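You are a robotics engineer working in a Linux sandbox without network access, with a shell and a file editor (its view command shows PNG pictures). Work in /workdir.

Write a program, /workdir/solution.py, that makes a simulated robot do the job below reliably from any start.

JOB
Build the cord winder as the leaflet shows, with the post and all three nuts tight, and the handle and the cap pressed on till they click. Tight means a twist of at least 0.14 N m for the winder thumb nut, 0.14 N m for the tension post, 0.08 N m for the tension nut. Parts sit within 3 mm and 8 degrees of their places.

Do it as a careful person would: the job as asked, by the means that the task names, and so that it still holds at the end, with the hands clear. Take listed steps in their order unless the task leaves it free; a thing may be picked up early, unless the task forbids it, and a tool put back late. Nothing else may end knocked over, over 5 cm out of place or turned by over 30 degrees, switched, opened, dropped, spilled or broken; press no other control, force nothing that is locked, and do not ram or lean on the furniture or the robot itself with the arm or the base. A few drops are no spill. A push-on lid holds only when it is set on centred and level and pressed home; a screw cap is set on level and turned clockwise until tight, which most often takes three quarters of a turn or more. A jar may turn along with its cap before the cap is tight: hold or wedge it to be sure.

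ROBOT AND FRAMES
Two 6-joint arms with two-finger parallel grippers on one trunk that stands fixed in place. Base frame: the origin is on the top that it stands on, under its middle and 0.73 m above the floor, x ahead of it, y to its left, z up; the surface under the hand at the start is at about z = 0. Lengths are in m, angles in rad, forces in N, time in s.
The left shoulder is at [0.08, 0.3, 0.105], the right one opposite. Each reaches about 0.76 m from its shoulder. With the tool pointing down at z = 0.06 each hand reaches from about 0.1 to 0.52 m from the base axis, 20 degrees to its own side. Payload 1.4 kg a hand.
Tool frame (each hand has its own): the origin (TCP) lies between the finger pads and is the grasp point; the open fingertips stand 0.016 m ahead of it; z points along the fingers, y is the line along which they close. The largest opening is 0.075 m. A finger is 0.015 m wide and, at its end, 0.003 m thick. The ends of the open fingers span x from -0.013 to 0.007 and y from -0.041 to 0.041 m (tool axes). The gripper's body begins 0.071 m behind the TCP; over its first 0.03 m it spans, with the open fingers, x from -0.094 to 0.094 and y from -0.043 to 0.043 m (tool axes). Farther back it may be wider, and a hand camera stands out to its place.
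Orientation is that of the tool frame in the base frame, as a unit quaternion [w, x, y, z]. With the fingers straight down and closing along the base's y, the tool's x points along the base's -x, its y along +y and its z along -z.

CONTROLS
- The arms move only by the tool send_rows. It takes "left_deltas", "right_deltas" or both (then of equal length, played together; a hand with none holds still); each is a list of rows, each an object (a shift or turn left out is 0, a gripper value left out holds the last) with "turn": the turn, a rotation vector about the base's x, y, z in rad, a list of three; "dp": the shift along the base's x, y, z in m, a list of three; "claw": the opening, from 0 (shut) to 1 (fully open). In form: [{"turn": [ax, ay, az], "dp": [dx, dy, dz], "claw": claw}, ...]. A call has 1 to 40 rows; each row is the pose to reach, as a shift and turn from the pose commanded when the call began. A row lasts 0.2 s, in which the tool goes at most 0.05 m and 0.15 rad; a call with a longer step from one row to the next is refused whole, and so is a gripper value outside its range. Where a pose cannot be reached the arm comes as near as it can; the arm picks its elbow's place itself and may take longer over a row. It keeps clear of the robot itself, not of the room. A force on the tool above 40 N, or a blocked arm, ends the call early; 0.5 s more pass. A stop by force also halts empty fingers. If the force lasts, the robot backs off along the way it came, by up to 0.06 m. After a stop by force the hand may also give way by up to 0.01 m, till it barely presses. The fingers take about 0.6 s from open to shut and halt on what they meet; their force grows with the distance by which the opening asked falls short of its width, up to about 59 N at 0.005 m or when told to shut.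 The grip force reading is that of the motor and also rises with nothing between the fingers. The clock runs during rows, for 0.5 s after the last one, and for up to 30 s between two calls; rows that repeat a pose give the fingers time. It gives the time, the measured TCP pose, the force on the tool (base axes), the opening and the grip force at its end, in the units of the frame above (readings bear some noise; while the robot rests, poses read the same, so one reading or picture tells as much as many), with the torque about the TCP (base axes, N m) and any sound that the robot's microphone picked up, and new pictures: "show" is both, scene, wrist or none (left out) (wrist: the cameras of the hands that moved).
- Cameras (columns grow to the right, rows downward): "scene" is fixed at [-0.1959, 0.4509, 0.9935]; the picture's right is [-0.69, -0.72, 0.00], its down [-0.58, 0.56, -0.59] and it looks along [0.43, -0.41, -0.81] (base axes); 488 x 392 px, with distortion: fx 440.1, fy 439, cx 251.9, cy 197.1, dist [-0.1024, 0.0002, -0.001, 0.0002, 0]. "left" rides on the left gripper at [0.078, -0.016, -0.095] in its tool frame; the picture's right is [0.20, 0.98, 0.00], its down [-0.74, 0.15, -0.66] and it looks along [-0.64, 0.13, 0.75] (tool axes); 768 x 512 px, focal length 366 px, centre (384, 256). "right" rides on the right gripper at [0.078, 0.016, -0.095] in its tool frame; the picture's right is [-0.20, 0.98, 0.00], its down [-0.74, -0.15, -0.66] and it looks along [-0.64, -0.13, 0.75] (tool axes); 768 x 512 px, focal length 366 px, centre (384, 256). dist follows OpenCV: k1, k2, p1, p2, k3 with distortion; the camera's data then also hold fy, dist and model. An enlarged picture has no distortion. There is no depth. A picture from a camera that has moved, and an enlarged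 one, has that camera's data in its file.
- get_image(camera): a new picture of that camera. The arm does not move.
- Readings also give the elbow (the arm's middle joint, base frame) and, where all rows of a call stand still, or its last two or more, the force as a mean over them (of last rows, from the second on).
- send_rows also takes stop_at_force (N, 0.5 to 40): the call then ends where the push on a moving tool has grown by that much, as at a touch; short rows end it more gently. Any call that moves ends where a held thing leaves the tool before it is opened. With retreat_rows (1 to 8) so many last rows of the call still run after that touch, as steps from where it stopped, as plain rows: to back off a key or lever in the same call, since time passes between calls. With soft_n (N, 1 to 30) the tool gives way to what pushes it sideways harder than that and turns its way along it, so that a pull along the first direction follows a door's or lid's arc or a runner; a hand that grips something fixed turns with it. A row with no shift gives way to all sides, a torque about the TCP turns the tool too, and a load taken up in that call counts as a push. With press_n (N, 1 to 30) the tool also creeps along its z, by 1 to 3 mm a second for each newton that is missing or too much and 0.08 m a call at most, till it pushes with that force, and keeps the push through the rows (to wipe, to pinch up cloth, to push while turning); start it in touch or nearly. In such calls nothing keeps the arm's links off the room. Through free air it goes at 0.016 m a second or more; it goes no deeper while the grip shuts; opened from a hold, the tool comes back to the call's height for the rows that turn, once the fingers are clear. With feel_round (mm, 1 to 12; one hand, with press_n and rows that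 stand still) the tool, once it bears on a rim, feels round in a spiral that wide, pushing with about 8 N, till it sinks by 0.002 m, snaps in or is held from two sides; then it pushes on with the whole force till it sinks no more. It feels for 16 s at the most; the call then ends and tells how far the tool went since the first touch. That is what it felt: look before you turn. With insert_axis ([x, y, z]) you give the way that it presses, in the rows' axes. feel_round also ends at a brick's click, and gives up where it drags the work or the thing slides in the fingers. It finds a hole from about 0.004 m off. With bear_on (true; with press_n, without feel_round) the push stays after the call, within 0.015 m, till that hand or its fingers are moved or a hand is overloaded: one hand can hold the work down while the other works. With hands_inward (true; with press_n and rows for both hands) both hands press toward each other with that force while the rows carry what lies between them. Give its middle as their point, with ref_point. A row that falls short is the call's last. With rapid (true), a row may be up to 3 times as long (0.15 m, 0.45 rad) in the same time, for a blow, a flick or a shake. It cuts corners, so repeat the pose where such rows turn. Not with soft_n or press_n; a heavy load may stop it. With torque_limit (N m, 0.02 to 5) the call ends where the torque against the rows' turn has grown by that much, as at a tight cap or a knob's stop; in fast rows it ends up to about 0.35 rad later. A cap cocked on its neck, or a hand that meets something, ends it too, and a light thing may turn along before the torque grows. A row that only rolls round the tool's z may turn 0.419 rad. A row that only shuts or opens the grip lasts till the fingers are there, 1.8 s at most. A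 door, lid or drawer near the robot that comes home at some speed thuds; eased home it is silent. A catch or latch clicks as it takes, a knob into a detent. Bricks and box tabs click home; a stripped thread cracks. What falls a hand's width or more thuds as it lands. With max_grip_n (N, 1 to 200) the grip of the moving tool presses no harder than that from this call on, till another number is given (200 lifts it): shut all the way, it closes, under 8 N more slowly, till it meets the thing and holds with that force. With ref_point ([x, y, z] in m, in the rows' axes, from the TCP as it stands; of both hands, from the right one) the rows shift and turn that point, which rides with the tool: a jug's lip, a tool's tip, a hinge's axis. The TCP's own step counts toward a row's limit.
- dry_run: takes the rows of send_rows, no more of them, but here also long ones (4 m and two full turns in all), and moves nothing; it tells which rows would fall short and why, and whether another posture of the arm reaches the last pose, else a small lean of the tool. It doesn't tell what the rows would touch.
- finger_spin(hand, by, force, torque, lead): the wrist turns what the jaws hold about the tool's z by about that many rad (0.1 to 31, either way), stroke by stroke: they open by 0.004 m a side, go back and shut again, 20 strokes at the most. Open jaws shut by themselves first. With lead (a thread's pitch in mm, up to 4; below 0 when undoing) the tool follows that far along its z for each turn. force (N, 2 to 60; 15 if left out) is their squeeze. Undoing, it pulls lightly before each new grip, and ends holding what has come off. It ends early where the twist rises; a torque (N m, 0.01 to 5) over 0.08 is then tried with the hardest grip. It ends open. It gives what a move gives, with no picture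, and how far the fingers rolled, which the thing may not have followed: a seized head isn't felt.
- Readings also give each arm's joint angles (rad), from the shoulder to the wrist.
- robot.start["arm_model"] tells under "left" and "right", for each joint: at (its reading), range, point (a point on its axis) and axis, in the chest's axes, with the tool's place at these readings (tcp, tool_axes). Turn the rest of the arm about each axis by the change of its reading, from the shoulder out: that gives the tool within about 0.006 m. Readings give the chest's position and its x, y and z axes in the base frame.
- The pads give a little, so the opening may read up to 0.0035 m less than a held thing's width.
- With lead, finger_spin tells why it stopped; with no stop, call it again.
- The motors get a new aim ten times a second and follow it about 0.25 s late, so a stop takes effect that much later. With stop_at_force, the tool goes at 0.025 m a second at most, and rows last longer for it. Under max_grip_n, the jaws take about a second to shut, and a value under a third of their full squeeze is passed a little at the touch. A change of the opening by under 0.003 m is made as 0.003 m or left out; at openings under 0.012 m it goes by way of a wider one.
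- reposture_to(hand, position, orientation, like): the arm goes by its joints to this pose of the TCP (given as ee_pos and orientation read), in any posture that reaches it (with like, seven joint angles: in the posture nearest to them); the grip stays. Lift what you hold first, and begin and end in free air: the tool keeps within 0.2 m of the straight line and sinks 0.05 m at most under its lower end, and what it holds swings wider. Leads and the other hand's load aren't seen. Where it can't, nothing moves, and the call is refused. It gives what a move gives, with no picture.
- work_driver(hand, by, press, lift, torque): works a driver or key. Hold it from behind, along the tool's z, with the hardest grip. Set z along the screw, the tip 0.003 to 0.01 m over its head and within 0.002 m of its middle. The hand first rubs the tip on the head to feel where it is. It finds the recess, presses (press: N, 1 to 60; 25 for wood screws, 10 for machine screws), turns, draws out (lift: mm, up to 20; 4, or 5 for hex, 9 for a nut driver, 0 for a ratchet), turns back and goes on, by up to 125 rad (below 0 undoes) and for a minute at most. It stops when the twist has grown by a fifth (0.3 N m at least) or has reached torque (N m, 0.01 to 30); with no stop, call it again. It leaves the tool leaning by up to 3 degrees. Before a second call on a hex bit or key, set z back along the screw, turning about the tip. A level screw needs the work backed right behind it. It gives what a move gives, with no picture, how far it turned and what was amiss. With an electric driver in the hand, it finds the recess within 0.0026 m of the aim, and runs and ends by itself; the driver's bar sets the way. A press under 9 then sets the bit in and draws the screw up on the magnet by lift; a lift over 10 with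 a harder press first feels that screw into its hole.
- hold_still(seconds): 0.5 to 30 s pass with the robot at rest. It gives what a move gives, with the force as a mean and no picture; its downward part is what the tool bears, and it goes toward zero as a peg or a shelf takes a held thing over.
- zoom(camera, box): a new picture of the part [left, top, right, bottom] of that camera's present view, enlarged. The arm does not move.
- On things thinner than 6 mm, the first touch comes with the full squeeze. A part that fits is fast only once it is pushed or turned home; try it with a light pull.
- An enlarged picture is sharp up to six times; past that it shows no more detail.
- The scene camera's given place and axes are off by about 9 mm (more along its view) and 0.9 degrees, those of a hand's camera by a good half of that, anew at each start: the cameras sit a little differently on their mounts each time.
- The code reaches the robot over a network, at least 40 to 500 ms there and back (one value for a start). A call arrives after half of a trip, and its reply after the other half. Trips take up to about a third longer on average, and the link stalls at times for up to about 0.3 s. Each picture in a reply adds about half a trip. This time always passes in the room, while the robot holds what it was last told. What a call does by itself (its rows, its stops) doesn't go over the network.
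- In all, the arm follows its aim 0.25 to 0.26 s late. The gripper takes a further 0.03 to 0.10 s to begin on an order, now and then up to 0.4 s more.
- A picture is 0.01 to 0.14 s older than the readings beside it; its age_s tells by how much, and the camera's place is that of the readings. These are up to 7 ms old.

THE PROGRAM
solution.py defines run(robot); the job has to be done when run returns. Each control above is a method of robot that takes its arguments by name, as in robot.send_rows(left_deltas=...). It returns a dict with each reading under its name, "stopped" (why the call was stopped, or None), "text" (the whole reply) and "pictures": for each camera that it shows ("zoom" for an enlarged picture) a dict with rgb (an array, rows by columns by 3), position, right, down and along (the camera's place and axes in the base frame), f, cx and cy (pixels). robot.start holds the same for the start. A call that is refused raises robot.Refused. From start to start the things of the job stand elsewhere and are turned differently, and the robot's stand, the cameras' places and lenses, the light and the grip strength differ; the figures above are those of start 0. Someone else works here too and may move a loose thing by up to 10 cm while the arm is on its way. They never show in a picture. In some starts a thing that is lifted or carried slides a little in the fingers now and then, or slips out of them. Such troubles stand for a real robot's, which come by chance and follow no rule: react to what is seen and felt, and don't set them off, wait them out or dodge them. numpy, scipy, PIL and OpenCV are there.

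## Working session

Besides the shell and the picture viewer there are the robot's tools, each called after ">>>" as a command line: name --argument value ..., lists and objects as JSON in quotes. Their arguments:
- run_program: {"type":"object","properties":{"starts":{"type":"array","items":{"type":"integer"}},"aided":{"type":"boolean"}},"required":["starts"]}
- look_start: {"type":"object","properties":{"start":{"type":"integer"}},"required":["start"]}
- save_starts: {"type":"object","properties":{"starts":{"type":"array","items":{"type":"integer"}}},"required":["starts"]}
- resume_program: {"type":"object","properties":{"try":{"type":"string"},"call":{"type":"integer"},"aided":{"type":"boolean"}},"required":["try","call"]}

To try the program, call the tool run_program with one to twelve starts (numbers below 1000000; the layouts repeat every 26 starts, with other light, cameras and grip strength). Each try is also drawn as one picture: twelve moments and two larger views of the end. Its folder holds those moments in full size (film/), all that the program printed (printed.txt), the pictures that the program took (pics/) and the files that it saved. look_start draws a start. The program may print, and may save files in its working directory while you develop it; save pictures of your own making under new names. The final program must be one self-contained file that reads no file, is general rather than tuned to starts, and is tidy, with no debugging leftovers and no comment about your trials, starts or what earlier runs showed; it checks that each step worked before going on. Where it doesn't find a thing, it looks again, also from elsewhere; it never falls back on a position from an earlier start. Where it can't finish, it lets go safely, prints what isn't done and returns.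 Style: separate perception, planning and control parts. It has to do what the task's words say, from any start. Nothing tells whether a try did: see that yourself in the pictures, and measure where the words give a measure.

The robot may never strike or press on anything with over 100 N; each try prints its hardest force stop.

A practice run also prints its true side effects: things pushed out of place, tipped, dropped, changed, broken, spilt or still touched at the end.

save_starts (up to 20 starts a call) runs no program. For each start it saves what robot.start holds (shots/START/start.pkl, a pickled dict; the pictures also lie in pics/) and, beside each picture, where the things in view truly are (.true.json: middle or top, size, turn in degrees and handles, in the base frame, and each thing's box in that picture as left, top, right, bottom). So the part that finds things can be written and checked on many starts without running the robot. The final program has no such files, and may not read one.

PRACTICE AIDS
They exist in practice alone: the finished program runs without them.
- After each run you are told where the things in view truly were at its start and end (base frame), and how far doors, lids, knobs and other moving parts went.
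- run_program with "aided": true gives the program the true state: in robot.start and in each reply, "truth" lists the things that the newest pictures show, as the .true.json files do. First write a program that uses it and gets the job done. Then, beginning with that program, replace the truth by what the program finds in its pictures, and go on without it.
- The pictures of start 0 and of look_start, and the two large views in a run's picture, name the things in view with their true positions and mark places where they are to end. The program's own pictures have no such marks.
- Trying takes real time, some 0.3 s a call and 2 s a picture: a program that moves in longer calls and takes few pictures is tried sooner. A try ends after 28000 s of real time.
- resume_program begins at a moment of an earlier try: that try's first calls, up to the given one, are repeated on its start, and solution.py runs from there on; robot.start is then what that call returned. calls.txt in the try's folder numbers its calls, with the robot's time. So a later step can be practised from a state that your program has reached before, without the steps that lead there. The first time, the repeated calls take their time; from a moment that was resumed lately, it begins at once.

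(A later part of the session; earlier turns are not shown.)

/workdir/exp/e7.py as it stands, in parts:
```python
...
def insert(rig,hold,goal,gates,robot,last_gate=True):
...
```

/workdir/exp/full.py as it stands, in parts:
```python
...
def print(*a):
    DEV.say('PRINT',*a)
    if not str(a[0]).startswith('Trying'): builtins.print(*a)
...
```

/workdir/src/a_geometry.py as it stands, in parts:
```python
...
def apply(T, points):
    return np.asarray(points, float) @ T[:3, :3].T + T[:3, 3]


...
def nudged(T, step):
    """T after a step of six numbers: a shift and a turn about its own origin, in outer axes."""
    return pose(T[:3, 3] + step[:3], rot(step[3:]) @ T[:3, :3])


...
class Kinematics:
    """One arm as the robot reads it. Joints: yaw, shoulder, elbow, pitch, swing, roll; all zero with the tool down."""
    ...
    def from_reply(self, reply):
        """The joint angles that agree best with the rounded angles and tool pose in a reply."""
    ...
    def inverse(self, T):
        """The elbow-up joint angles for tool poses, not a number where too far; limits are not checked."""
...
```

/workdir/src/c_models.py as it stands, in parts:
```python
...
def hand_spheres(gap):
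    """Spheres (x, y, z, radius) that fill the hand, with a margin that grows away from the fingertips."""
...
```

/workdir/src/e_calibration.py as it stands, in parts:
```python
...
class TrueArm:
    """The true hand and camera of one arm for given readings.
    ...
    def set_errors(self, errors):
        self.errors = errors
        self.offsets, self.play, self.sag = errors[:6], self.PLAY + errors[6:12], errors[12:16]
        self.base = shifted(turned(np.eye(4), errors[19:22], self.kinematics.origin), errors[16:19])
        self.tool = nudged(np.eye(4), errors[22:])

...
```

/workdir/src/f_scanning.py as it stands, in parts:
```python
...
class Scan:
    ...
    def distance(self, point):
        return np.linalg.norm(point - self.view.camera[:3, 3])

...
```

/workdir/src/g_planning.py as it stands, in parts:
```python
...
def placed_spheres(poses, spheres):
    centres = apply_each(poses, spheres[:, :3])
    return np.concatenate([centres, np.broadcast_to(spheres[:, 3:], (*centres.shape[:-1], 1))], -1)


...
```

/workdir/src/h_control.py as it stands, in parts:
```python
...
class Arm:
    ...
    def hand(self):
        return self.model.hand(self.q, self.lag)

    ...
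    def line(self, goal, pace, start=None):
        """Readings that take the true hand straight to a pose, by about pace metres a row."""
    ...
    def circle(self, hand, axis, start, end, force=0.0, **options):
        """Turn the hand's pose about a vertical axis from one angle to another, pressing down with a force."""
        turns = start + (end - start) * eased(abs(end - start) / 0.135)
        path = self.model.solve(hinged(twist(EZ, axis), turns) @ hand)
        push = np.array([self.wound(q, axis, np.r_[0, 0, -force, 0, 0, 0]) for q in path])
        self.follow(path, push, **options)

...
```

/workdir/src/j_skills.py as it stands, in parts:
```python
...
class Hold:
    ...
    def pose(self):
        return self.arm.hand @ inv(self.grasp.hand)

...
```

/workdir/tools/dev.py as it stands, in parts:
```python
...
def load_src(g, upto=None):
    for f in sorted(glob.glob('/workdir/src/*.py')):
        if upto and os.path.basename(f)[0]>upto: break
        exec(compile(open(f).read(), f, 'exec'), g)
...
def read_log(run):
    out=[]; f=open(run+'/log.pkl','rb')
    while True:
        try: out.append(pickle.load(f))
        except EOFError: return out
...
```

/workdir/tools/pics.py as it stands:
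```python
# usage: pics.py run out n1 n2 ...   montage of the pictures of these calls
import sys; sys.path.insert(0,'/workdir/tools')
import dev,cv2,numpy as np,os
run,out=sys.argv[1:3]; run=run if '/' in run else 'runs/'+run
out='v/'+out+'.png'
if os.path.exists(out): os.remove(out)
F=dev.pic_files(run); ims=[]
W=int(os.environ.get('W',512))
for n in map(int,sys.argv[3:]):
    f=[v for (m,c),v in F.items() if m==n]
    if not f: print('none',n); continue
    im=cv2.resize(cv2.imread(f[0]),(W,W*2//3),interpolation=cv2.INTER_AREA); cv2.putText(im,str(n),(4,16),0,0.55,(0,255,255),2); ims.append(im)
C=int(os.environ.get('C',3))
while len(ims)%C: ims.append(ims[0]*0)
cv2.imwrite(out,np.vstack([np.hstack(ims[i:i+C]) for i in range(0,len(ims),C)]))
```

```bash
cd /workdir; sed -n '/^def hiding/,$p' src/f_finding.py; grep -n "^def \|^class " src/f_finding.py src/d_picture.py src/e_calibration.py src/b_mesh.py
```

```text
def hiding(view, things, point, radius):
    """The hand and the things that may hide something within a radius of a point, with their poses in the camera's axes."""
    eye, back = view.camera[:3, 3], inv(view.camera)
    sight = np.linspace(point, eye, 24)
    near = [thing for thing in things if thing.mesh.distance(apply(inv(thing.pose), sight)).min() < radius + 8 * MM]
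    return view.hand_parts + [(thing.mesh, back @ thing.pose) for thing in near]


def tone_slopes(view, weights, z):
    """Seen from above, which way a mix of the tones rises at each cell, with a length of at most one."""
    clear = ~view.hand_mask(view.picture, 8)
    tone = view.from_above(cv2.blur(view.picture.tones() @ np.float32(weights), (3, 3)), SEARCH_GRID, z)
    known = cv2.erode(view.from_above(clear.astype(np.float32), SEARCH_GRID, z), np.ones((5, 5))) > 0.99
    slopes = np.array(np.gradient(cv2.GaussianBlur(tone, (0, 0), 1.2)))
    return slopes / np.sqrt((slopes ** 2).sum(0) + 0.02 ** 2) * known, known


def outline_search(views, sides, weights, z, yaws, count):
    """The likeliest level poses of a thing whose sides, each two ends and a weight, have more of a tone to their left."""
    slopes, known = (sum(part) for part in zip(*(tone_slopes(view, weights, z) for view in views)))
    slopes = (slopes / np.maximum(known, 1)).astype(np.float32)
    points = np.vstack([np.linspace(a, b, int(np.linalg.norm(np.subtract(b, a)) / 2)) * MM for a, b, _ in sides])
    lefts = np.vstack([np.tile(weight * unit([a[1] - b[1], b[0] - a[0]]), (int(np.linalg.norm(np.subtract(b, a)) / 2), 1))
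                       for a, b, weight in sides])
    half = int(np.linalg.norm(points, axis=1).max() / SEARCH_GRID.pitch) + 2
    found = []
    for yaw in yaws:
        R = rot(yaw * EZ)[:2, :2]
        kernels = np.zeros((2 * half + 1, 2 * half + 1, 2), np.float32)
        np.add.at(kernels, tuple(np.round(points @ R.T / SEARCH_GRID.pitch).astype(int).T + half), lefts @ R.T)
        score = sum(cv2.filter2D(slopes[i], -1, kernels[..., i], borderType=cv2.BORDER_CONSTANT) for i in range(2))
        cell = np.unravel_index(score.argmax(), score.shape)
        found.append((score[cell] / len(points), upright(SEARCH_GRID.x[cell], SEARCH_GRID.y[cell], 0, yaw)))
    return sorted(found, key=lambda item: -item[0])[:count]


def box_sides(half_x, half_y):
    corners = [(half_x, half_y), (-half_x, half_y), (-half_x, -half_y), (half_x, -half_y)]
    return [(corners[i - 1], corners[i], 1) for i in range(4)]


def fit_in_view(view, mesh, place, spread, reaches, picture=None, others=(), count=400):
    """Fit a mesh that is thought to be at a place in the world; spread is in the camera's axes."""
    T = inv(view.camera) @ place
    return fit_edges(picture or view.picture, mesh, T, T, spread, [*view.hand_parts, *others], reaches, count)


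def find_plate(view):
    """The plate's fit in a view whose pose may be off by some degrees, or None."""
    spread = in_axes(view.camera[:3, :3].T, spread_of(20 * MM, 4 * DEG))
    middle = pose([-PLATE.centre[0], 0, 0])
    places = outline_search([view], box_sides(142.7, 47.9), [0, 0, -1], PLATE_TOP * MM, np.arange(0, 180, 4) * DEG, 2)
    fits = [fit_in_view(view, PLATE, place @ upright(0, 0, 0, turn) @ middle, spread, (16, 12, 8, 5, 3, 2, 2), count=600)
            for score, place in places for turn in (0, np.pi) if score > 0.2]
    return max((fit for fit in fits if fit.support > 0.55 and fit.visible > 0.5),
               key=lambda fit: fit.support * fit.visible, default=None)


def sight_plate(calibration, view, others=()):
    """Improve the calibration with the plate's edges in a view. Tells whether they were found."""
    plate = calibration.plate
    doubt = None if plate is None else calibration.doubt(view, plate[:3, 3])
    if doubt is None or np.trace(doubt[:3, :3]) > (9 * MM) ** 2:
        fit = find_plate(view)
        if fit is not None and plate is not None:
            miss = difference(fit.pose, inv(view.camera) @ plate)
            fit = fit if miss @ np.linalg.solve(doubt + spread_of(4 * MM, DEG), miss) < 40 else None
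    else:
        pixels = 3 * np.sqrt(np.trace(doubt[:2, :2])) * view.picture.f / np.linalg.norm(plate[:3, 3] - view.camera[:3, 3])
        reaches = np.geomspace(np.clip(pixels, 5, 18), 2, 5)
        fit = fit_in_view(view, PLATE, plate, 9 * doubt, reaches, others=others, count=800)
    if fit is None or fit.support < 0.5 or fit.visible < 0.15:
        return False
    calibration.add(view, fit)
    return True


def find_board(views):
    """The board's pose, or None."""
    best, most = None, 0.0
    for score, place in outline_search(views, box_sides(92.3, 112.7), [0, 1, 1], BOARD_TOP * MM, np.arange(0, 180, 4) * DEG, 3):
        for view in sorted(views, key=lambda view: np.linalg.norm(view.pixels(place[:3, 3]) - view.picture.centre))[:3]:
            spread = in_axes(view.camera[:3, :3].T, spread_of([10 * MM, 10 * MM, 3 * MM], [0.5 * DEG, 0.5 * DEG, 4 * DEG]))
            fits = [fit_in_view(view, BOARD, place @ upright(0, 0, 0, turn), spread, (12, 8, 5, 3, 2, 2), count=600)
                    for turn in (0, np.pi)]
            fit = max(fits, key=lambda fit: fit.support)
            if score > 0.15 and fit.support > 0.4 and fit.visible > 0.6 and fit.support * fit.visible > most:
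                best, most = view.camera @ fit.pose, fit.support * fit.visible
    return None if best is None else upright(*best[:2, 3], 0, azimuth(best[:3, 0]))


def find_leaflet(views):
    """The pose of the leaflet's stand, from its white face against the table, or None."""
    rim = np.array([(x, 0, 0, 1) for x in np.linspace(-195, 195, 14)]
                   + [(side * 211, y, -side, 0) for side in (1, -1) for y in np.linspace(20, 160, 5)])
    images = [(view, view.picture.tones() @ np.float32([1, 0, -2]), view.hand_mask(view.picture, 8)) for view in views]

    def scores(places, offset):
        poses = hinged(twist(EZ), places[:, 2])
        poses[:, :2, 3] = places[:, :2]
        pairs = np.vstack([np.c_[rim[:, :2] + sign * offset * rim[:, 2:], np.zeros(len(rim))] for sign in (1, -1)]) * MM
        points = apply_each(poses @ LEAFLET_FACE, pairs).astype(np.float32)
        total, count = 0.0, 1e-3
        for view, whiteness, hand in images:
            pixels = view.pixels(points)
            u, v = np.clip(pixels, 0, view.picture.bounds[1]).astype(int).transpose(2, 0, 1)
            seen = np.logical_and(*np.split(view.picture.contains(pixels) & ~hand[v, u], 2, axis=1))
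            total = total + seen * np.tanh(np.subtract(*np.split(whiteness[v, u], 2, axis=1)) / 0.4)
            count = count + seen
        return (total / np.maximum(count, 1)).mean(1)

    found = []
    for yaw in np.arange(-155, -24, 5) * DEG:
        places = lattice(np.arange(0.3, 0.8, 0.02), np.arange(-0.5, 0.5, 0.02), [yaw])
        merit = scores(places, 20)
        found.append((merit.max(), places[merit.argmax()]))
    refined = []
    for _, place in sorted(found, key=lambda item: -item[0])[:4]:
        for offset in (12, 6, 4):
            steps = np.linspace(-1.5, 1.5, 7) * offset
            places = place + lattice(steps * MM, steps * MM, steps * 0.25 * DEG)
            merit = scores(places, offset)
            place = places[merit.argmax()]
        refined.append((merit.max(), place))
    merit, (x, y, yaw) = max(refined, key=lambda item: item[0])
    return upright(x, y, 0, yaw) if merit > 0.4 else None


def coarse_pitch(mesh):
    return np.clip(mesh.size / 34, 0.25 * MM, 0.9 * MM)


def fit_closely(picture, mesh, T, prior, spread, others):
    """Fit a part whose pose T is right within about two millimetres; all is in the camera's axes."""
    for pitch, reaches in ((coarse_pitch(mesh), (6, 4, 3)), (coarse_pitch(mesh) / 2.4, (5, 3.5, 2.5, 2.5))):
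        window = picture.around(apply(T, mesh.centre), mesh.size + 10 * pitch, pitch)
        fit = fit_edges(window, mesh, T, prior, spread, others, reaches, 300)
        T = fit.pose
    return fit


def turns_to_try(kind, T):
    """The turns about the vertical that give a part in the pose T a new look."""
    if abs(T[2, 2]) > 0.98:
        steps = {0: 1, 18: 4, 60: 8, 180: 16, 360: 56}[round(kind.period / DEG)]
        return np.arange(steps) * kind.period / steps
    steps = 2 * int(np.clip(kind.height / MM / 1.8, 8, 40))
    return full_circle(steps)[:steps // 2 if kind.reversible else steps]


def level_under(things, point):
    """The height of the plate or the board at a point, or else of the table."""
    for mesh, top in ((PLATE, PLATE_TOP), (BOARD, BOARD_TOP)):
        for thing in things:
            if thing.mesh is mesh and mesh.distance(apply(inv(thing.pose), [[*point[:2], 5 * MM]]))[0] < 0:
                return top * MM
    return 0.0


def ground_of(part, things):
    """The height of what a part lies on; under a disc on its peg that is the board."""
    bottom = part.kind.bottom(part.pose)
    return max(min(level_under(things, part.middle), bottom), bottom - 10 * MM)


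def holders_near(things, kind, point, radius):
    """The poses in which the board's holders near a point keep a part of a kind."""
    poses = [thing.pose @ T for thing in things if thing.mesh is BOARD for held, T in HOLDERS if held is kind]
    return [T for T in poses if np.linalg.norm((T[:3, 3] - point)[:2]) < radius]


def along_sight(view, T, point, rise):
    """T moved along the line of sight through a point till it lies higher by rise."""
    sight = point - view.camera[:3, 3]
    return shifted(T, sight * rise / min(sight[2], -0.02))


def resting_guesses(view, kind, point, things):
    """For each way to rest, the poses that a part could have with its middle on the line of sight through a point."""
    for rest in kind.rests:
        T = shifted(rest, point - apply(rest, kind.mesh.centre))
        raised = along_sight(view, T, point, BOARD_TOP * MM - kind.bottom(T))
        T = along_sight(view, T, point, level_under(things, apply(raised, kind.mesh.centre)) - kind.bottom(T))
        yield hinged(twist(EZ, apply(T, kind.mesh.centre)), turns_to_try(kind, T)) @ T
    for T in holders_near(things, kind, point, 20 * MM):
        yield [T]


def leaning_guesses(view, kind, point, things):
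    """The same for a part that is propped up by something else."""
    for tilt in np.array([16, 32, 48, 70, 110, 132, 148, 164][:4 if kind.reversible else 8]) * DEG:
        T = pose(rotation=rot(tilt * EX))
        T = shifted(T, point - apply(T, kind.mesh.centre))
        T = along_sight(view, T, point, level_under(things, point) - kind.bottom(T))
        yield hinged(twist(EZ, apply(T, kind.mesh.centre)), full_circle(int(8 + 16 * np.sin(tilt)))) @ T


def at_rest(view, kind, T, things):
    """The resting pose that is next to T as the view sees it, or None."""
    down, middle = -T[2, :3], apply(T, kind.mesh.centre)
    holders = [H for H in holders_near(things, kind, middle, 7 * MM) if H[:3, 2] @ T[:3, 2] > 0.9]
    rest = holders[0] if holders else min(kind.rests, key=lambda rest: kind.apart(down, -rest[2, :3]))
    if kind.apart(down, -rest[2, :3]) > 10 * DEG:
        return None
    face = -rest[2, :3]
    if not kind.sides:
        face = np.r_[unit(down[:2]) * np.linalg.norm(face[:2]), abs(face[2]) * np.sign(down[2]) if kind.reversible else face[2]]
    T = turned(T, swing_between(T[:3, :3] @ face, -EZ), middle)
    raised = along_sight(view, T, middle, BOARD_TOP * MM - kind.bottom(T))
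    levels = [kind.bottom(rest)] if holders else [level_under(things, p) for p in (apply(raised, kind.mesh.centre), middle)]
    level = min(levels, key=lambda level: abs(level - kind.bottom(T)))
    return along_sight(view, T, middle, level - kind.bottom(T))


def sunk(kind, T, things):
    """How deep a part would be in the table, the plate or the board."""
    skin = apply(T, kind.skin[:, :3])
    fixtures = [thing for thing in things if thing.mesh in (PLATE, BOARD)]
    return -min([kind.bottom(T)] + [thing.mesh.distance(apply(inv(thing.pose), skin)).min() for thing in fixtures])


def bore_contrast(picture, kind, T):
    """How uneven the end that faces the camera looks, and how squarely it faces it."""
    facing = -T[:3, 2] @ unit(T[:3, 3])
    spots = np.vstack([ring(radius, (facing > 0) * kind.height / MM, 16) for radius in (1, 2.2, 3.4, 5, 6)]) * MM
    lightness = np.log(sample(cv2.GaussianBlur(picture.rgb, (0, 0), 2), picture.project(apply(T, spots))).sum(-1) + 15.0)
    plane = np.c_[spots[:, :2], np.ones(len(spots))]
    return np.std(lightness - plane @ np.linalg.lstsq(plane, lightness, rcond=None)[0]), facing


def fit_part(view, picture, kind, T, things):
    """Fit a part near a pose in the world, resting on level ground unless the picture says otherwise."""
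    back, R = inv(view.camera), view.camera[:3, :3].T
    others = hiding(view, things, apply(T, kind.mesh.centre), kind.mesh.size)
    fit = fit_closely(picture, kind.mesh, back @ T, back @ T, spread_of(8 * MM, 12 * DEG), others)
    fit.evidence -= 0.15 * abs(fit.evidence)
    found = view.camera @ fit.pose
    rest, depth = at_rest(view, kind, found, things), sunk(kind, found, things)
    sunken = depth > 2 * MM
    if rest is None and not sunken:
        return fit
    leeway = 12 * DEG if rest is None else 0.6 * DEG
    rest = along_sight(view, found, apply(found, kind.mesh.centre), depth) if rest is None else rest
    spread = in_axes(R, spread_of([5 * MM, 5 * MM, 0.5 * MM], [leeway, leeway, 10 * DEG]))
    level = fit_closely(picture, kind.mesh, back @ rest, back @ rest, spread, others)
    level.evidence -= abs(level.evidence) * np.clip((abs(kind.bottom(view.camera @ level.pose) - kind.bottom(rest)) - 2 * MM) / (6 * MM), 0, 1)
    return level if sunken or level.evidence > fit.evidence else fit


def search_part(view, picture, kind, point, radius, things, guesses=resting_guesses):
    """The fits of a part within a radius of a point, the best first."""
    back, mesh, pitch = inv(view.camera), kind.mesh, coarse_pitch(kind.mesh) * 1.3
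    window = picture.around(apply(back, point), mesh.size + radius, pitch)
    others = hiding(view, things, point, mesh.size)
    pixels = int(radius * window.f / apply(back, point)[2])
    found = []
    for group in guesses(view, kind, point, things):
        slid = sorted((slide_search(window, mesh, back @ T, pixels, others) for T in group), key=lambda item: -item[0])
        rivals = [item for item in slid if item[1][:3, 2] @ slid[0][1][:3, 2] < 0]
        found += slid[:1 + (len(slid) > 8)] + rivals[:1]
    found.sort(key=lambda item: -item[0])
    fits = [fit_part(view, picture, kind, view.camera @ T, things) for score, T in found[:6] if score >= 0.6 * found[0][0]]
    for fit in fits if kind.blind else ():
        contrast, facing = bore_contrast(picture, kind, fit.pose)
        if abs(facing) > 0.2 and (contrast > 0.06) != (facing < 0):
            fit.evidence -= 0.6 * abs(fit.evidence)
    return sorted(fits, key=lambda fit: -fit.evidence)


def refit_part(view, picture, part, radius, things, doubt):
    """Fit a part that should be within a radius of where it was, turned much as it was, and as high within a doubt."""
    back, mesh, R = inv(view.camera), part.mesh, view.camera[:3, :3].T
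    window = picture.around(apply(back, part.middle), mesh.size + radius, coarse_pitch(mesh) * 1.3)
    pixels, others = int(radius * window.f / apply(back, part.middle)[2]), hiding(view, things, part.middle, mesh.size)
    fits = []
    for rise in (0, -2 * doubt, 2 * doubt):
        T = along_sight(view, part.pose, part.middle, rise)
        slid = slide_search(window, mesh, back @ T, pixels, others)[1]
        T = back @ shifted(T, apply(view.camera @ slid, mesh.centre) - apply(T, mesh.centre))
        fits.append(fit_closely(picture, mesh, T, T, in_axes(R, spread_of(6 * MM, [1.5 * DEG, 1.5 * DEG, 8 * DEG])), others))
    fit = max(fits, key=lambda fit: fit.support)
    found = view.camera @ fit.pose
    middle = apply(found, mesh.centre)
    error = np.linalg.norm(fit.pose[:3, 3]) * 0.2 * MM / max(part.kind.waists[:, 0].max(), 0.5 * mesh.size)
    DEV.say('  refit sup %.2f' % fit.support, (middle - part.middle) * 1e3, 'doubt %.1f err %.1f' % (doubt * 1e3, error * 1e3))  #DEV
    fit.pose = back @ along_sight(view, found, middle, (part.middle - middle)[2] * error ** 2 / (error ** 2 + doubt ** 2))
    return fit


def fit_seated(view, picture, kind, seat, things, rises=(0,), turns=None):
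    """Fit a part that should be on the axis of its seat, about one of the rises over it, and turned in any way."""
    back = inv(view.camera)
    others = hiding(view, things, apply(seat, kind.mesh.centre), kind.mesh.size)
    spread = in_axes(back[:3, :3], spread_of([1.0 * MM, 1.0 * MM, 4 * MM], [1.5 * DEG, 1.5 * DEG, 6 * DEG]))
    if turns is None:
        turns = np.array([0, -6, 6, -12, 12]) * DEG if kind.sides else turns_to_try(kind, seat)
    guesses = [back @ shifted(T, rise * EZ) for T in spun(seat, turns) for rise in rises]
    window = picture.around(apply(back @ seat, kind.mesh.centre), kind.mesh.size + 8 * MM + max(rises), coarse_pitch(kind.mesh) * 1.3)
    slid = sorted(((*slide_search(window, kind.mesh, T, 4, others), T) for T in guesses), key=lambda item: -item[0])
    fits = [fit_closely(picture, kind.mesh, T, prior, spread, others) for _, T, prior in slid[:3]]
    return max(fits, key=lambda fit: fit.support * min(fit.visible / 0.4, 1))


def fit_load(view, picture, kind, hand):
    """Fit a part between the fingers, given the pose that the hand should have in the part's frame."""
    to_camera = inv(view.arm.mount)

    def fit_near(prior, shift, turn):
        hinge = carry(prior[:3, 3] - apply(to_camera, Grasp.PAD))
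        spread = hinge @ in_axes(to_camera[:3, :3], spread_of([shift, 0.3 * MM, shift], [0.5 * DEG, turn, 0.5 * DEG])) @ hinge.T
        spread += in_axes(prior[:3, :3], spread_of(0, [0, 0, 6 * DEG]))
        return fit_closely(picture, kind.mesh, prior, prior, spread, view.hand_parts)

    fit = fit_near(to_camera @ inv(hand), 1.2 * MM, 2 * DEG)
    window = picture.around(apply(fit.pose, kind.mesh.centre), kind.mesh.size + 14 * MM, coarse_pitch(kind.mesh) * 1.3)
    slips = [to_camera @ shifted(turned(inv(hand), turn * DEG * EY, Grasp.PAD), [x * MM, 0, z * MM])
             for turn, x, z in lattice([-24, -16, -8, 0, 8, 16, 24], [-4, 0, 4], [0, 4])]
    score, T = max((slide_search(window, kind.mesh, T, 4, view.hand_parts, 100) for T in slips), key=lambda item: item[0])
    slipped = fit_near(T, 3 * MM, 5 * DEG)
    return slipped if slipped.support > fit.support + 0.08 else fit
src/f_finding.py:10:class Thing:
src/f_finding.py:21:def hiding(view, things, point, radius):
src/f_finding.py:29:def tone_slopes(view, weights, z):
src/f_finding.py:38:def outline_search(views, sides, weights, z, yaws, count):
src/f_finding.py:57:def box_sides(half_x, half_y):
src/f_finding.py:62:def fit_in_view(view, mesh, place, spread, reaches, picture=None, others=(), count=400):
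src/f_finding.py:68:def find_plate(view):
src/f_finding.py:79:def sight_plate(calibration, view, others=()):
src/f_finding.py:98:def find_board(views):
src/f_finding.py:112:def find_leaflet(views):
src/f_finding.py:149:def coarse_pitch(mesh):
src/f_finding.py:153:def fit_closely(picture, mesh, T, prior, spread, others):
src/f_finding.py:162:def turns_to_try(kind, T):
src/f_finding.py:171:def level_under(things, point):
src/f_finding.py:180:def ground_of(part, things):
src/f_finding.py:186:def holders_near(things, kind, point, radius):
src/f_finding.py:192:def along_sight(view, T, point, rise):
src/f_finding.py:198:def resting_guesses(view, kind, point, things):
src/f_finding.py:209:def leaning_guesses(view, kind, point, things):
src/f_finding.py:218:def at_rest(view, kind, T, things):
src/f_finding.py:235:def sunk(kind, T, things):
src/f_finding.py:242:def bore_contrast(picture, kind, T):
src/f_finding.py:251:def fit_part(view, picture, kind, T, things):
src/f_finding.py:270:def search_part(view, picture, kind, point, radius, things, guesses=resting_guesses):
src/f_finding.py:290:def refit_part(view, picture, part, radius, things, doubt):
src/f_finding.py:310:def fit_seated(view, picture, kind, seat, things, rises=(0,), turns=None):
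src/f_finding.py:324:def fit_load(view, picture, kind, hand):
src/d_picture.py:7:class Picture:
src/d_picture.py:87:def sample(image, pixels):
src/d_picture.py:94:def direction_bins(normals):
src/d_picture.py:98:class Edges:
src/d_picture.py:147:class Fit:
src/d_picture.py:158:def fit_edges(picture, mesh, T, prior, spread, others=(), reaches=(10, 6, 4, 2.5, 2), count=400):
src/d_picture.py:180:def slide_search(picture, mesh, T, radius, others=(), count=160):
src/e_calibration.py:7:class TrueArm:
src/e_calibration.py:64:class Calibration:
src/e_calibration.py:138:class View:
src/e_calibration.py:178:def fit_mount(views):
src/b_mesh.py:7:def ring(radius, z, count, centre=(0, 0)):
src/b_mesh.py:13:def lathe(profile, count=32, centre=(0, 0)):
src/b_mesh.py:19:def cylinder(radius, bottom, top, count=24, centre=(0, 0)):
src/b_mesh.py:23:def prism(outline, bottom, top):
src/b_mesh.py:31:def rounded_box(x0, x1, y0, y1, radius=0.0):
src/b_mesh.py:39:def box(x0, x1, y0, y1, bottom, top):
src/b_mesh.py:43:def tube(inner, outer, bottom, top, count=32):
src/b_mesh.py:47:def stadium(start, centre, radius):
src/b_mesh.py:53:def on_end(loops):
src/b_mesh.py:58:def hexagon(across_flats, count=36):
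src/b_mesh.py:63:def blocks_of(loops):
src/b_mesh.py:74:def gear_outline(teeth, pitch_radius):
src/b_mesh.py:81:class Mesh:
```

```bash
cd /workdir; cat > tools/resid.py <<'E'
# usage: resid.py run side a b : aim and reading per joint (mrad), and the hand's height
import sys; sys.path.insert(0,'/workdir/tools')
import dev,numpy as np
np.set_printoptions(suppress=True,linewidth=200,precision=0)
dev.load_src(globals(),'a')
L=dev.read_log('runs/'+sys.argv[1]); s=sys.argv[2]; a,b=map(int,sys.argv[3:5]); K=Kinematics(s,L[0][3]); q0=None
for n,name,kw,r,t in L:
    if name=='reposture_to' and kw['hand']==s:
        w,x,y,z=kw['orientation']; C=pose(kw['position'],Rotation.from_quat([x,y,z,w]).as_matrix())
    if name=='send_rows' and s+'_deltas' in kw:
        d=kw[s+'_deltas'][-1]; C=nudged(C,np.r_[np.round(d['dp'],4),d['turn']]); q=K.from_reply(r)
        if a<=n<=b: print(n,len(kw[s+'_deltas']),'moved',(q-q0)*1e3,'aim-q',(K.inverse(C)-q)*1e3,'z cmd %.1f read %.1f'%(C[2,3]*1e3,r[s+'_ee_pos'][2]*1e3),'F',r[s+'_contact_force'],'M',r[s+'_moment'])
        q0=q
E
python3 tools/resid.py 012_start0 left 395 416; sed -n 1,137p src/e_calibration.py
```

```text
395 1 moved [ 3.  1.  0. -1. -1.  0.] aim-q [ 1. 10.  6. -4.  6.  2.] z cmd 30.4 read 34.8 F [0.2, 0.6, 0.5] M [-0.01, -0.02, -0.04]
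396 8 moved [  -8.  -33. -103.  145.   -4.    1.] aim-q [ -8. -16. -13.   9.  -3.  14.] z cmd 77.6 read 69.6 F [-1.1, 0.1, -2.2] M [0.04, -0.04, 0.01]
397 23 moved [-1180.   307.  -655.   268.  -198. -1686.] aim-q [-6.  3. -4.  0. -4. -5.] z cmd 129.6 read 129.9 F [-2.1, 1.7, -3.2] M [-0.01, -0.03, 0.06]
398 6 moved [-138.   25.   55.  -83.  -25. -181.] aim-q [ -3. -19.   8.  -8.  -2.  -2.] z cmd 111.2 read 106.2 F [3.3, -4.0, 0.3] M [0.09, -0.02, 0.05]
401 2 moved [  6.  -7.  32. -29.   3.  -9.] aim-q [  3. -20.   7.  -7.   7. -12.] z cmd 106.3 read 100.7 F [1.4, -2.3, 0.5] M [0.0, 0.02, 0.0]
402 1 moved [ -2.   1.   1. -13.   6.   2.] aim-q [ 2. -2.  1.  0.  5. -2.] z cmd 100.5 read 100.0 F [-0.3, -1.1, 1.4] M [0.01, 0.0, 0.02]
403 1 moved [ 2.  0. -1.  9. -3. -2.] aim-q [-2. -1.  3.  4.  3.  3.] z cmd 100.0 read 100.0 F [-1.1, 0.9, -1.2] M [0.01, -0.04, 0.02]
404 1 moved [-1. -0.  0. -7. -4.  2.] aim-q [ 1. -0.  2. -4. -4. -2.] z cmd 99.7 read 100.0 F [0.3, -0.2, 0.5] M [0.0, -0.02, 0.0]
405 1 moved [ 0. -0.  0. 11.  4. -0.] aim-q [-0. -0.  1.  1.  6.  0.] z cmd 100.2 read 100.3 F [0.3, -1.6, 0.2] M [-0.03, 0.02, 0.0]
406 5 moved [ -3.  -8.  40. -38.  -6.  -1.] aim-q [ -2. -14.   7. -10.  -3. -12.] z cmd 96.2 read 93.0 F [1.6, -3.7, 1.3] M [-0.01, 0.0, 0.02]
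407 2 moved [ 4.  1. -2.  4.  1. -6.] aim-q [  2. -15. -15.   5.   8.  -6.] z cmd 102.3 read 93.2 F [0.5, 1.0, -1.1] M [-0.01, 0.01, -0.01]
408 1 moved [ -2.  -0.   0. -10.   6.   1.] aim-q [ 2. -0.  1. -7.  4. -0.] z cmd 92.9 read 93.1 F [0.4, -0.4, -1.1] M [0.02, 0.06, 0.01]
409 5 moved [ -1.  -1.  41. -38.  -3.   0.] aim-q [  1. -13.   2.   1.  -7.  -0.] z cmd 87.7 read 83.2 F [1.1, -0.9, 0.6] M [0.01, -0.02, -0.02]
410 5 moved [  4.   1.  68. -72.  -2.  -1.] aim-q [ 1.  8.  6. -4. -5.  1.] z cmd 61.3 read 65.8 F [-0.2, -1.1, 0.1] M [-0.02, -0.02, 0.02]
411 6 moved [ -7.   2.  32. -37.   5.   4.] aim-q [-1. 11.  6. -5.  2.  3.] z cmd 51.4 read 57.0 F [0.0, 0.0, -0.9] M [-0.02, 0.02, -0.03]
412 4 moved [  4.   2.  10. -11.  -2.  -0.] aim-q [  4.  12.  13. -13.  -8.  -9.] z cmd 45.9 read 53.8 F [1.6, -0.8, 3.2] M [0.05, 0.05, 0.03]
413 1 moved [ 0. -0. -1.  1.  0.  0.] aim-q [-0. -1.  3. -2. -0.  0.] z cmd 53.7 read 54.1 F [-0.1, 1.5, 1.1] M [0.0, 0.05, -0.03]
414 1 moved [-0. -0. -0. -0. -0.  0.] aim-q [-0. -1.  3. -2.  0.  0.] z cmd 53.7 read 54.2 F [-0.7, -0.1, 0.2] M [0.04, -0.01, -0.02]
415 6 moved [   0.   -9. -123.  138.    0.   -3.] aim-q [ -0. -14.  -9.   4.   7.  -4.] z cmd 96.0 read 88.6 F [-0.3, 1.0, -1.4] M [-0.06, -0.03, 0.01]


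# ======================================================================================
# Perception: where the hands truly are
# ======================================================================================

class TrueArm:
    """The true hand and camera of one arm for given readings.

    Its errors: six joint offsets, six amounts of play, four of sag, a step of the base and a step of the hand."""

    PLAY = np.array([3.3, 1.2, 1.2, 1.2, 1.2, 1.2]) * 1e-3
    SPREAD = np.r_[[1.8 * DEG] * 6, [1.2e-3] * 6, [0.5 * DEG] * 4,
                   [3 * MM] * 3, [0.7 * DEG] * 3, [2.5 * MM] * 3, [0.8 * DEG] * 3]

    def __init__(self, side, start):
        self.side, self.kinematics = side, Kinematics(side, start)
        read_hand = self.kinematics.forward(self.kinematics.from_reply(start))
        self.mount = self.read_mount = inv(read_hand) @ Picture(start["pictures"][side]).read_pose
        self.set_errors(np.zeros(len(self.SPREAD)))

    def set_errors(self, errors):
        self.errors = errors
        self.offsets, self.play, self.sag = errors[:6], self.PLAY + errors[6:12], errors[12:16]
        self.base = shifted(turned(np.eye(4), errors[19:22], self.kinematics.origin), errors[16:19])
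        self.tool = nudged(np.eye(4), errors[22:])

    @staticmethod
    def loads(q):
        """Rough shares of the arm's weight on the shoulder, elbow, pitch and swing joints."""
        fore = q[..., 1] + q[..., 2]
        return np.stack([np.sin(q[..., 1]) + np.cos(fore) - 1, np.cos(fore) - 1,
                         np.sin(fore + q[..., 3]), np.sin(q[..., 4])], -1)

    def bend(self, q, lag=0.0):
        """True less read joint angles; lag tells, from -1 to 1, at which end of its play each joint is."""
        bend = np.zeros(q.shape) + self.offsets + self.play * lag
        bend[..., 1:5] += self.sag * self.loads(q)
        return bend

    def links(self, q, lag=0.0):
        return self.base @ self.kinematics.links(q + self.bend(q, lag))

    def hand(self, q, lag=0.0):
        return self.links(q, lag)[..., 5, :, :] @ self.kinematics.TOOL @ self.tool

    def camera(self, q, lag=0.0):
        return self.hand(q, lag) @ self.mount

    def solve(self, T):
        """The readings at which the hand truly has the poses T."""
        q = self.kinematics.inverse(inv(self.base) @ T @ inv(self.tool))
        return q - self.bend(q - self.offsets)

    def sensitivity(self, q, lag, point):
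        """The step of a point that rides with the hand for a change of each error; the first six are the joints'."""
        joints = self.kinematics.jacobian(q + self.bend(q, lag), apply(inv(self.base), point))
        joints = np.kron(np.eye(2), self.base[:3, :3]) @ joints
        hand = self.hand(q, lag)
        return np.hstack([joints, joints * lag, joints[:, 1:5] * self.loads(q), carry(point - self.kinematics.origin),
                          carry(point - hand[:3, 3]) @ np.kron(np.eye(2), hand[:3, :3])])


class Calibration:
    """Both arms' errors and the plate's place, from sightings of the plate and of things that lie level."""

    JOINT_NOISE, STEP_NOISE = 1.2e-3, spread_of(0.25 * MM, 1e-3)

    def __init__(self, start):
        self.arms = {side: TrueArm(side, start) for side in ("right", "left")}
        count = len(TrueArm.SPREAD)
        self.slots = {side: slice(3 + i * count, 3 + (i + 1) * count) for i, side in enumerate(self.arms)}
        self.firmness = np.diag(np.r_[1.0, 1.0, 1.0, TrueArm.SPREAD, TrueArm.SPREAD] ** -2.0)
        self.state, self.covariance = np.zeros(3 + 2 * count), np.linalg.inv(self.firmness)
        self.mean, self.plate, self.sightings, self.anchored = self.state.copy(), None, [], False

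    def add(self, view, fit, level=None):
        """Take in a sighting: of the plate, or of a thing whose frame lies level at that height."""
        if self.plate is None:
            first = view.camera @ fit.pose
            self.mean[:3] = self.state[:3] = *first[:2, 3], azimuth(first[:3, 0])
        self.sightings.append((view.side, view.q, view.lag, fit, level))
        for _ in range(2):
            self.improve()
        if self.anchored:
            self.anchor()

    def anchor(self):
        """Fix the plate's place, so that the world's frame stays as it is, and sum up the sightings so far."""
        self.firmness = np.linalg.inv(self.covariance)
        self.firmness[:3, :3] += np.eye(3) * (not self.anchored) * 1e10
        self.covariance, self.mean = np.linalg.inv(self.firmness), self.state.copy()
        self.sightings, self.anchored = [], True

    def improve(self):
        normal, pull = self.firmness.copy(), self.firmness @ (self.mean - self.state)
        for side, q, lag, fit, level in self.sightings:
            camera = self.arms[side].camera(q, lag)
            seen = camera @ fit.pose
            place = upright(*self.state[:2], 0, self.state[2]) if level is None else upright(*seen[:2, 3], level, azimuth(seen[:3, 0]))
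            J, noise = self.linearised(side, q, lag, seen[:3, 3])
            information = in_axes(camera[:3, :3], fit.information)
            weight = np.linalg.solve(np.eye(6) + information @ noise, information)
            if level is not None:
                free = weight[:, [0, 1, 5]]
                weight = weight - free @ np.linalg.solve(free[[0, 1, 5]] + np.eye(3), free.T)
                J[:, :3] = 0
            miss = difference(seen, place)
            if self.plate is not None:
                leeway = np.linalg.solve(np.eye(6) + weight @ J @ self.covariance @ J.T, weight)
                weight = weight / (1 + miss @ leeway @ miss / 30)
            normal += J.T @ weight @ J
            pull -= J.T @ weight @ miss
        self.covariance = np.linalg.inv(normal)
        self.state = self.state + self.covariance @ pull
        self.plate = upright(*self.state[:2], 0, self.state[2])
        for side, arm in self.arms.items():
            arm.set_errors(self.state[self.slots[side]])

    def linearised(self, side, q, lag, point):
        """How a point seen by a hand moves against the plate with the state, and what no state explains."""
        J = np.zeros((6, len(self.state)))
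        J[:, self.slots[side]] = sensitivity = self.arms[side].sensitivity(q, lag, point)
        J[:, :3] = -carry(point - [*self.state[:2], 0])[:, [0, 1, 5]]
        return J, sensitivity[:, :6] @ sensitivity[:, :6].T * self.JOINT_NOISE ** 2 + self.STEP_NOISE

    def gain(self, side, q):
        """How much a sighting of the plate at these readings would tell."""
        J, noise = self.linearised(side, q, 0.0, self.plate[:3, 3])
        return np.linalg.slogdet(np.eye(6) + np.linalg.solve(noise + spread_of(0.5 * MM, 0.2 * DEG), J @ self.covariance @ J.T))[1]

    def doubt(self, view, point):
        """The covariance, in the camera's axes, of the pose in which a thing at the point will be seen."""
        J, noise = self.linearised(view.side, view.q, view.lag, point)
        return in_axes(view.camera[:3, :3].T, J @ self.covariance @ J.T + noise)
```

```bash
cd /workdir; cat > tools/fric.py <<'E'
import sys; sys.path.insert(0,'/workdir/tools')
import dev,numpy as np,cv2,glob
dev.load_src(globals(),'a')
def rows(run):
    L=dev.read_log(run); K={s:Kinematics(s,L[0][3]) for s in('left','right')}; C={}; Q={}; out=[]; held={'left':0,'right':0}
    for n,name,kw,r,t in L:
        if name=='reposture_to':
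            w,x,y,z=kw['orientation']; C[kw['hand']]=pose(kw['position'],Rotation.from_quat([x,y,z,w]).as_matrix())
        if name=='send_rows' and 'clock' in r:
            s='left' if 'left_deltas' in kw else 'right'; D=kw[s+'_deltas']
            if s not in C: continue
            P=[nudged(C[s],np.r_[np.round(d['dp'],4),d['turn']]) for d in D]; C[s]=P[-1]; q=K[s].from_reply(r)
            if r['stopped']: del C[s]; continue
            if len(D)>=5 and s in Q and r[s+'_ee_pos'][2]>0.11:
                A=K[s].inverse(np.array(P[-4:])); step=A[-1]-A[0]
                out.append((s=='left',n,*q,*(A[-1]-q),*step,*(q-Q[s]),r[s+'_finger_force']))
            Q[s]=q
    return np.array(out)
if __name__=='__main__':
    runs=[d for a in sys.argv[1:] for d in sorted(glob.glob('runs/'+a+'*'))][:4]
    im=np.full((260*len(runs),1500,3),255,np.uint8)
    for k,run in enumerate(runs):
        a=rows(run); q,e,st,mv=a[:,2:8],a[:,8:14],a[:,14:20],a[:,20:26]
        X=[q[:,1],0.264*np.sin(q[:,1])+0.25*np.cos(q[:,1]+q[:,2]-0.24),q[:,1]+q[:,2],q[:,1:4].sum(1),q[:,4],q[:,4]]
        for j in range(6):
            x=(X[j]-X[j].min())/np.ptp(X[j]); oy=260*k+130
            for v in(-20,-10,0,10,20): cv2.line(im,(250*j+5,oy-v*5),(250*j+245,oy-v*5),(200,200,200))
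            cv2.putText(im,'%d: %.2f..%.2f'%(j,X[j].min(),X[j].max()),(250*j+5,oy-112),0,0.45,(0,0,0))
            for i in np.flatnonzero((np.abs(st[:,j])>0.012)&(st[:,j]*mv[:,j]>0)&(np.abs(mv[:,j])>0.03)):
                cv2.circle(im,(int(250*j+10+230*x[i]),int(oy-e[i,j]*5e3)),3,(0,0,255) if st[i,j]>0 else (255,0,0),1 if a[i,0] else -1)
    cv2.imwrite('v/a.png',im)
E
rm v/a.png; python3 tools/fric.py 012 011_start0 011_start3 011_start7; ls runs | tr '\n' ' '
```

```text
002_start1 003_start5 004_start0 005_start0 006_start0 007_start0 007_start1 007_start10 007_start11 007_start2 007_start3 007_start4 007_start5 007_start6 007_start7 007_start8 007_start9 008_start0 008_start11 009_start0 009_start27 010_start0 010_start11 010_start2 010_start4 010_start7 010_start9 011_start0 011_start10 011_start11 011_start2 011_start3 011_start4 011_start5 011_start7 012_start0 
```

View /workdir/v/a.png

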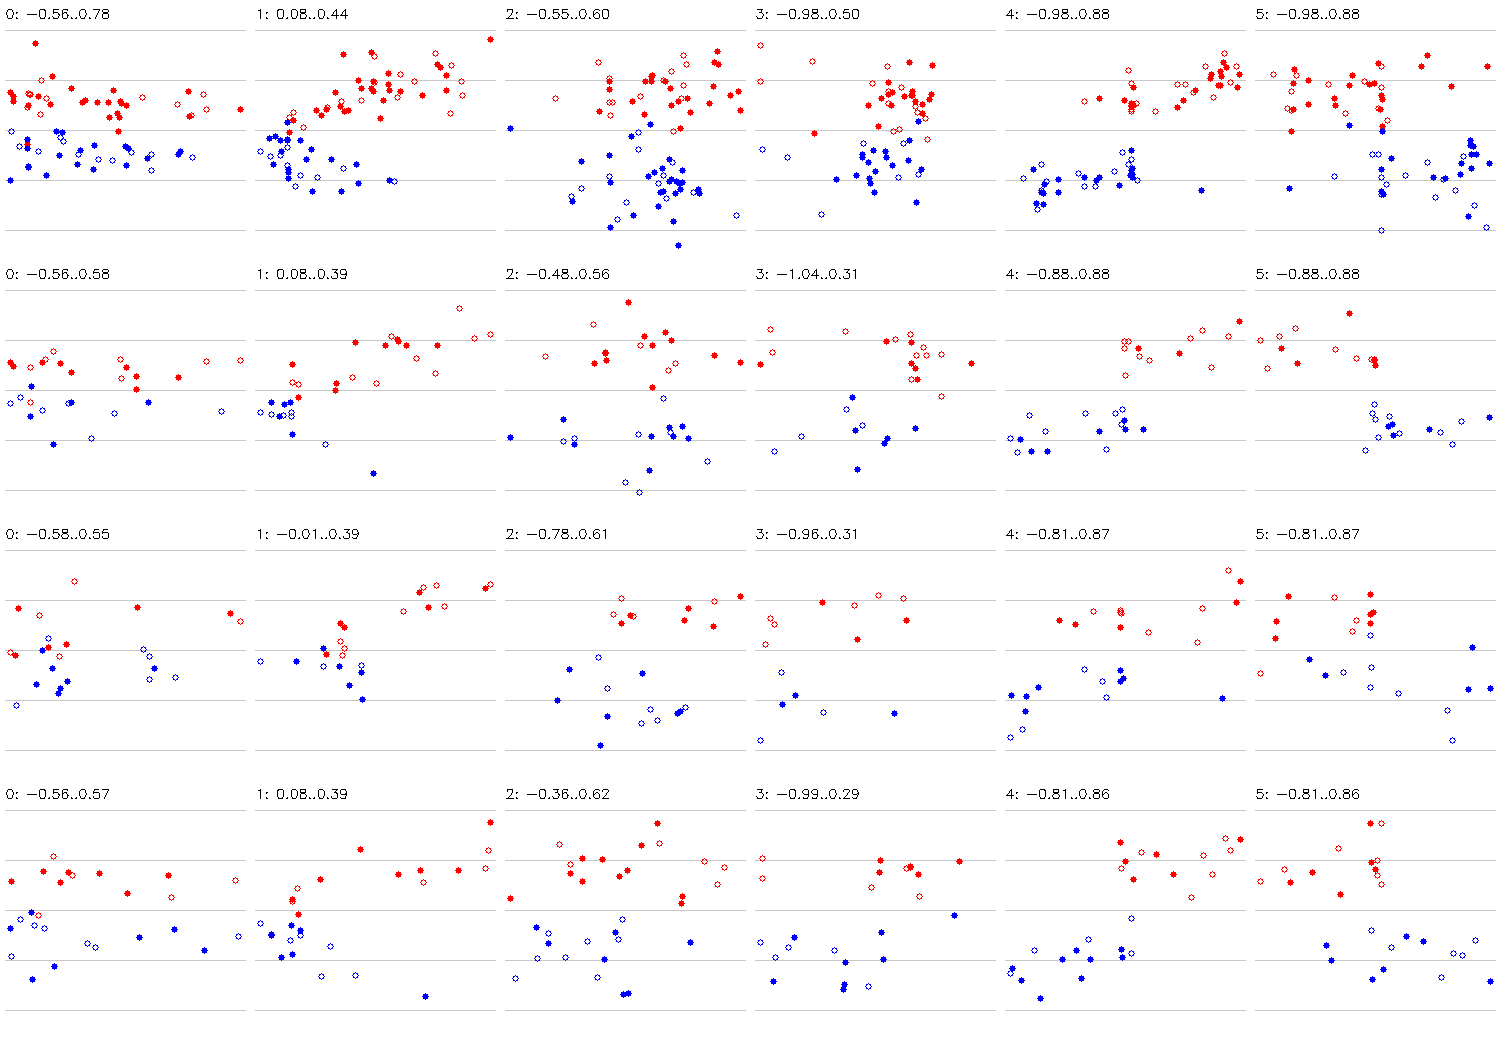

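```bash
cd /workdir; python3 tools/resid.py 012_start0 left 426 427; python3 tools/resid.py 012_start0 right 1117 1118;  python3 tools/resid.py 012_start0 right 1153 1154; python3 tools/resid.py 012_start0 right 911 912; python3 tools/pics.py 012_start0 a 422 423 433 434 467 499; python3 - <<'E'
import sys; sys.path.insert(0,'/workdir/tools')
import dev,numpy as np
np.set_printoptions(suppress=True,linewidth=200,precision=1)
dev.load_src(globals())
L=dev.read_log('runs/012_start0')
for s,nv,nc in (('left',422,427),('right',1150,1154),('right',1113,1118),('right',908,912)):
    v=next(kw for n,name,kw,r,t in L if name=='note:view' and n==nv); A=TrueArm(s,L[0][3]); A.set_errors(v['errors'])
    r=next(r for n,name,kw,r,t in L if name=='send_rows' and n==nc); H=A.hand(A.kinematics.from_reply(r)); gap=r[s+'_finger_gap']
    sp=placed_spheres(H,hand_spheres(gap)); low=sp[:,2]-sp[:,3]
    F=np.array(r[s+'_contact_force']); M=np.array(r[s+'_moment'])
    print(s,nc,'tcp',H[:3,3]*1e3,'z axis',H[:3,2].round(2)*100,'x',H[:3,0]*100,'contact rel tcp',np.cross(F,M)/(F@F)*1e3,'lowest tip %.1f palm %.1f'%(low[hand_spheres(gap)[:,2]>0].min()*1e3,low[hand_spheres(gap)[:,2]<-0.06].min()*1e3))
    KN={k.name:k for k in KIT}
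    for name,T in v['things']:
        m=KN[name].mesh if name in KN else globals()[name]
        d=m.distance(apply(inv(T.astype(float)),sp[:,:3]))-sp[:,3]
        if d.min()<0.012: print('   ',name,'%.1f'%(d.min()*1e3),hand_spheres(gap)[d.argmin()]*1e3)
E
```

```text
426 5 moved [ -3.  38.  13. -46.  -0.   2.] aim-q [ -3.  16.  16. -33.  -7.  -2.] z cmd 21.0 read 28.1 F [1.4, 0.4, 6.1] M [0.12, -0.7, -0.04]
427 7 moved [ 5.  0.  1. -1. -0. -2.] aim-q [  1.  35.  22. -58.  -7.  -7.] z cmd 14.5 read 27.9 F [3.6, 0.0, 11.2] M [0.14, -1.31, -0.04]
1117 5 moved [  7.  25.  46. -67. -18.  -3.] aim-q [  5.   7.  14. -13.  -8.  -7.] z cmd 26.0 read 30.5 F [1.7, -0.2, 4.4] M [-0.02, 0.0, 0.03]
1118 5 moved [ 1. -2.  3. -4.  0. -2.] aim-q [  4.  19.  29. -38.  -8.  -5.] z cmd 19.5 read 30.0 F [0.0, -0.1, 10.3] M [-0.02, 0.11, 0.1]
1153 5 moved [ -4.  13.  41. -55.   5.  -6.] aim-q [ -2.  13.  26. -34.   1.  -3.] z cmd 27.6 read 36.2 F [-1.7, -2.4, 7.8] M [0.91, -0.32, 0.11]
1154 7 moved [  0.  -9.  14. -19.   3.   5.] aim-q [  7.  33.  31. -44. -14.   4.] z cmd 21.2 read 34.8 F [-1.2, -4.7, 11.6] M [1.38, -0.36, 0.03]
911 5 moved [ -6.  19.  21. -43.  -0.   2.] aim-q [ -2.   8.  15. -18.  13.   4.] z cmd 16.7 read 21.4 F [-1.0, -1.4, 2.2] M [-0.02, 0.01, 0.0]
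912 6 moved [-5.  2.  8. -6. 17.  1.] aim-q [  3.  19.  16. -32.  -4.   3.] z cmd 10.2 read 20.9 F [-0.8, -1.0, 5.6] M [0.08, 0.11, 0.05]Traceback (most recent call last):
  File "<stdin>", line 7, in <module>
  File "/workdir/src/e_calibration.py", line 19, in __init__
    self.mount = self.read_mount = inv(read_hand) @ Picture(start["pictures"][side]).read_pose
                                                    ~~~~~~~^^^^^^^^^^^^^^^^^^^^^^^^^
  File "/workdir/src/d_picture.py", line 14, in __init__
    self.rgb = data["rgb"]
               ~~~~^^^^^^^
KeyError: 'rgb'
```

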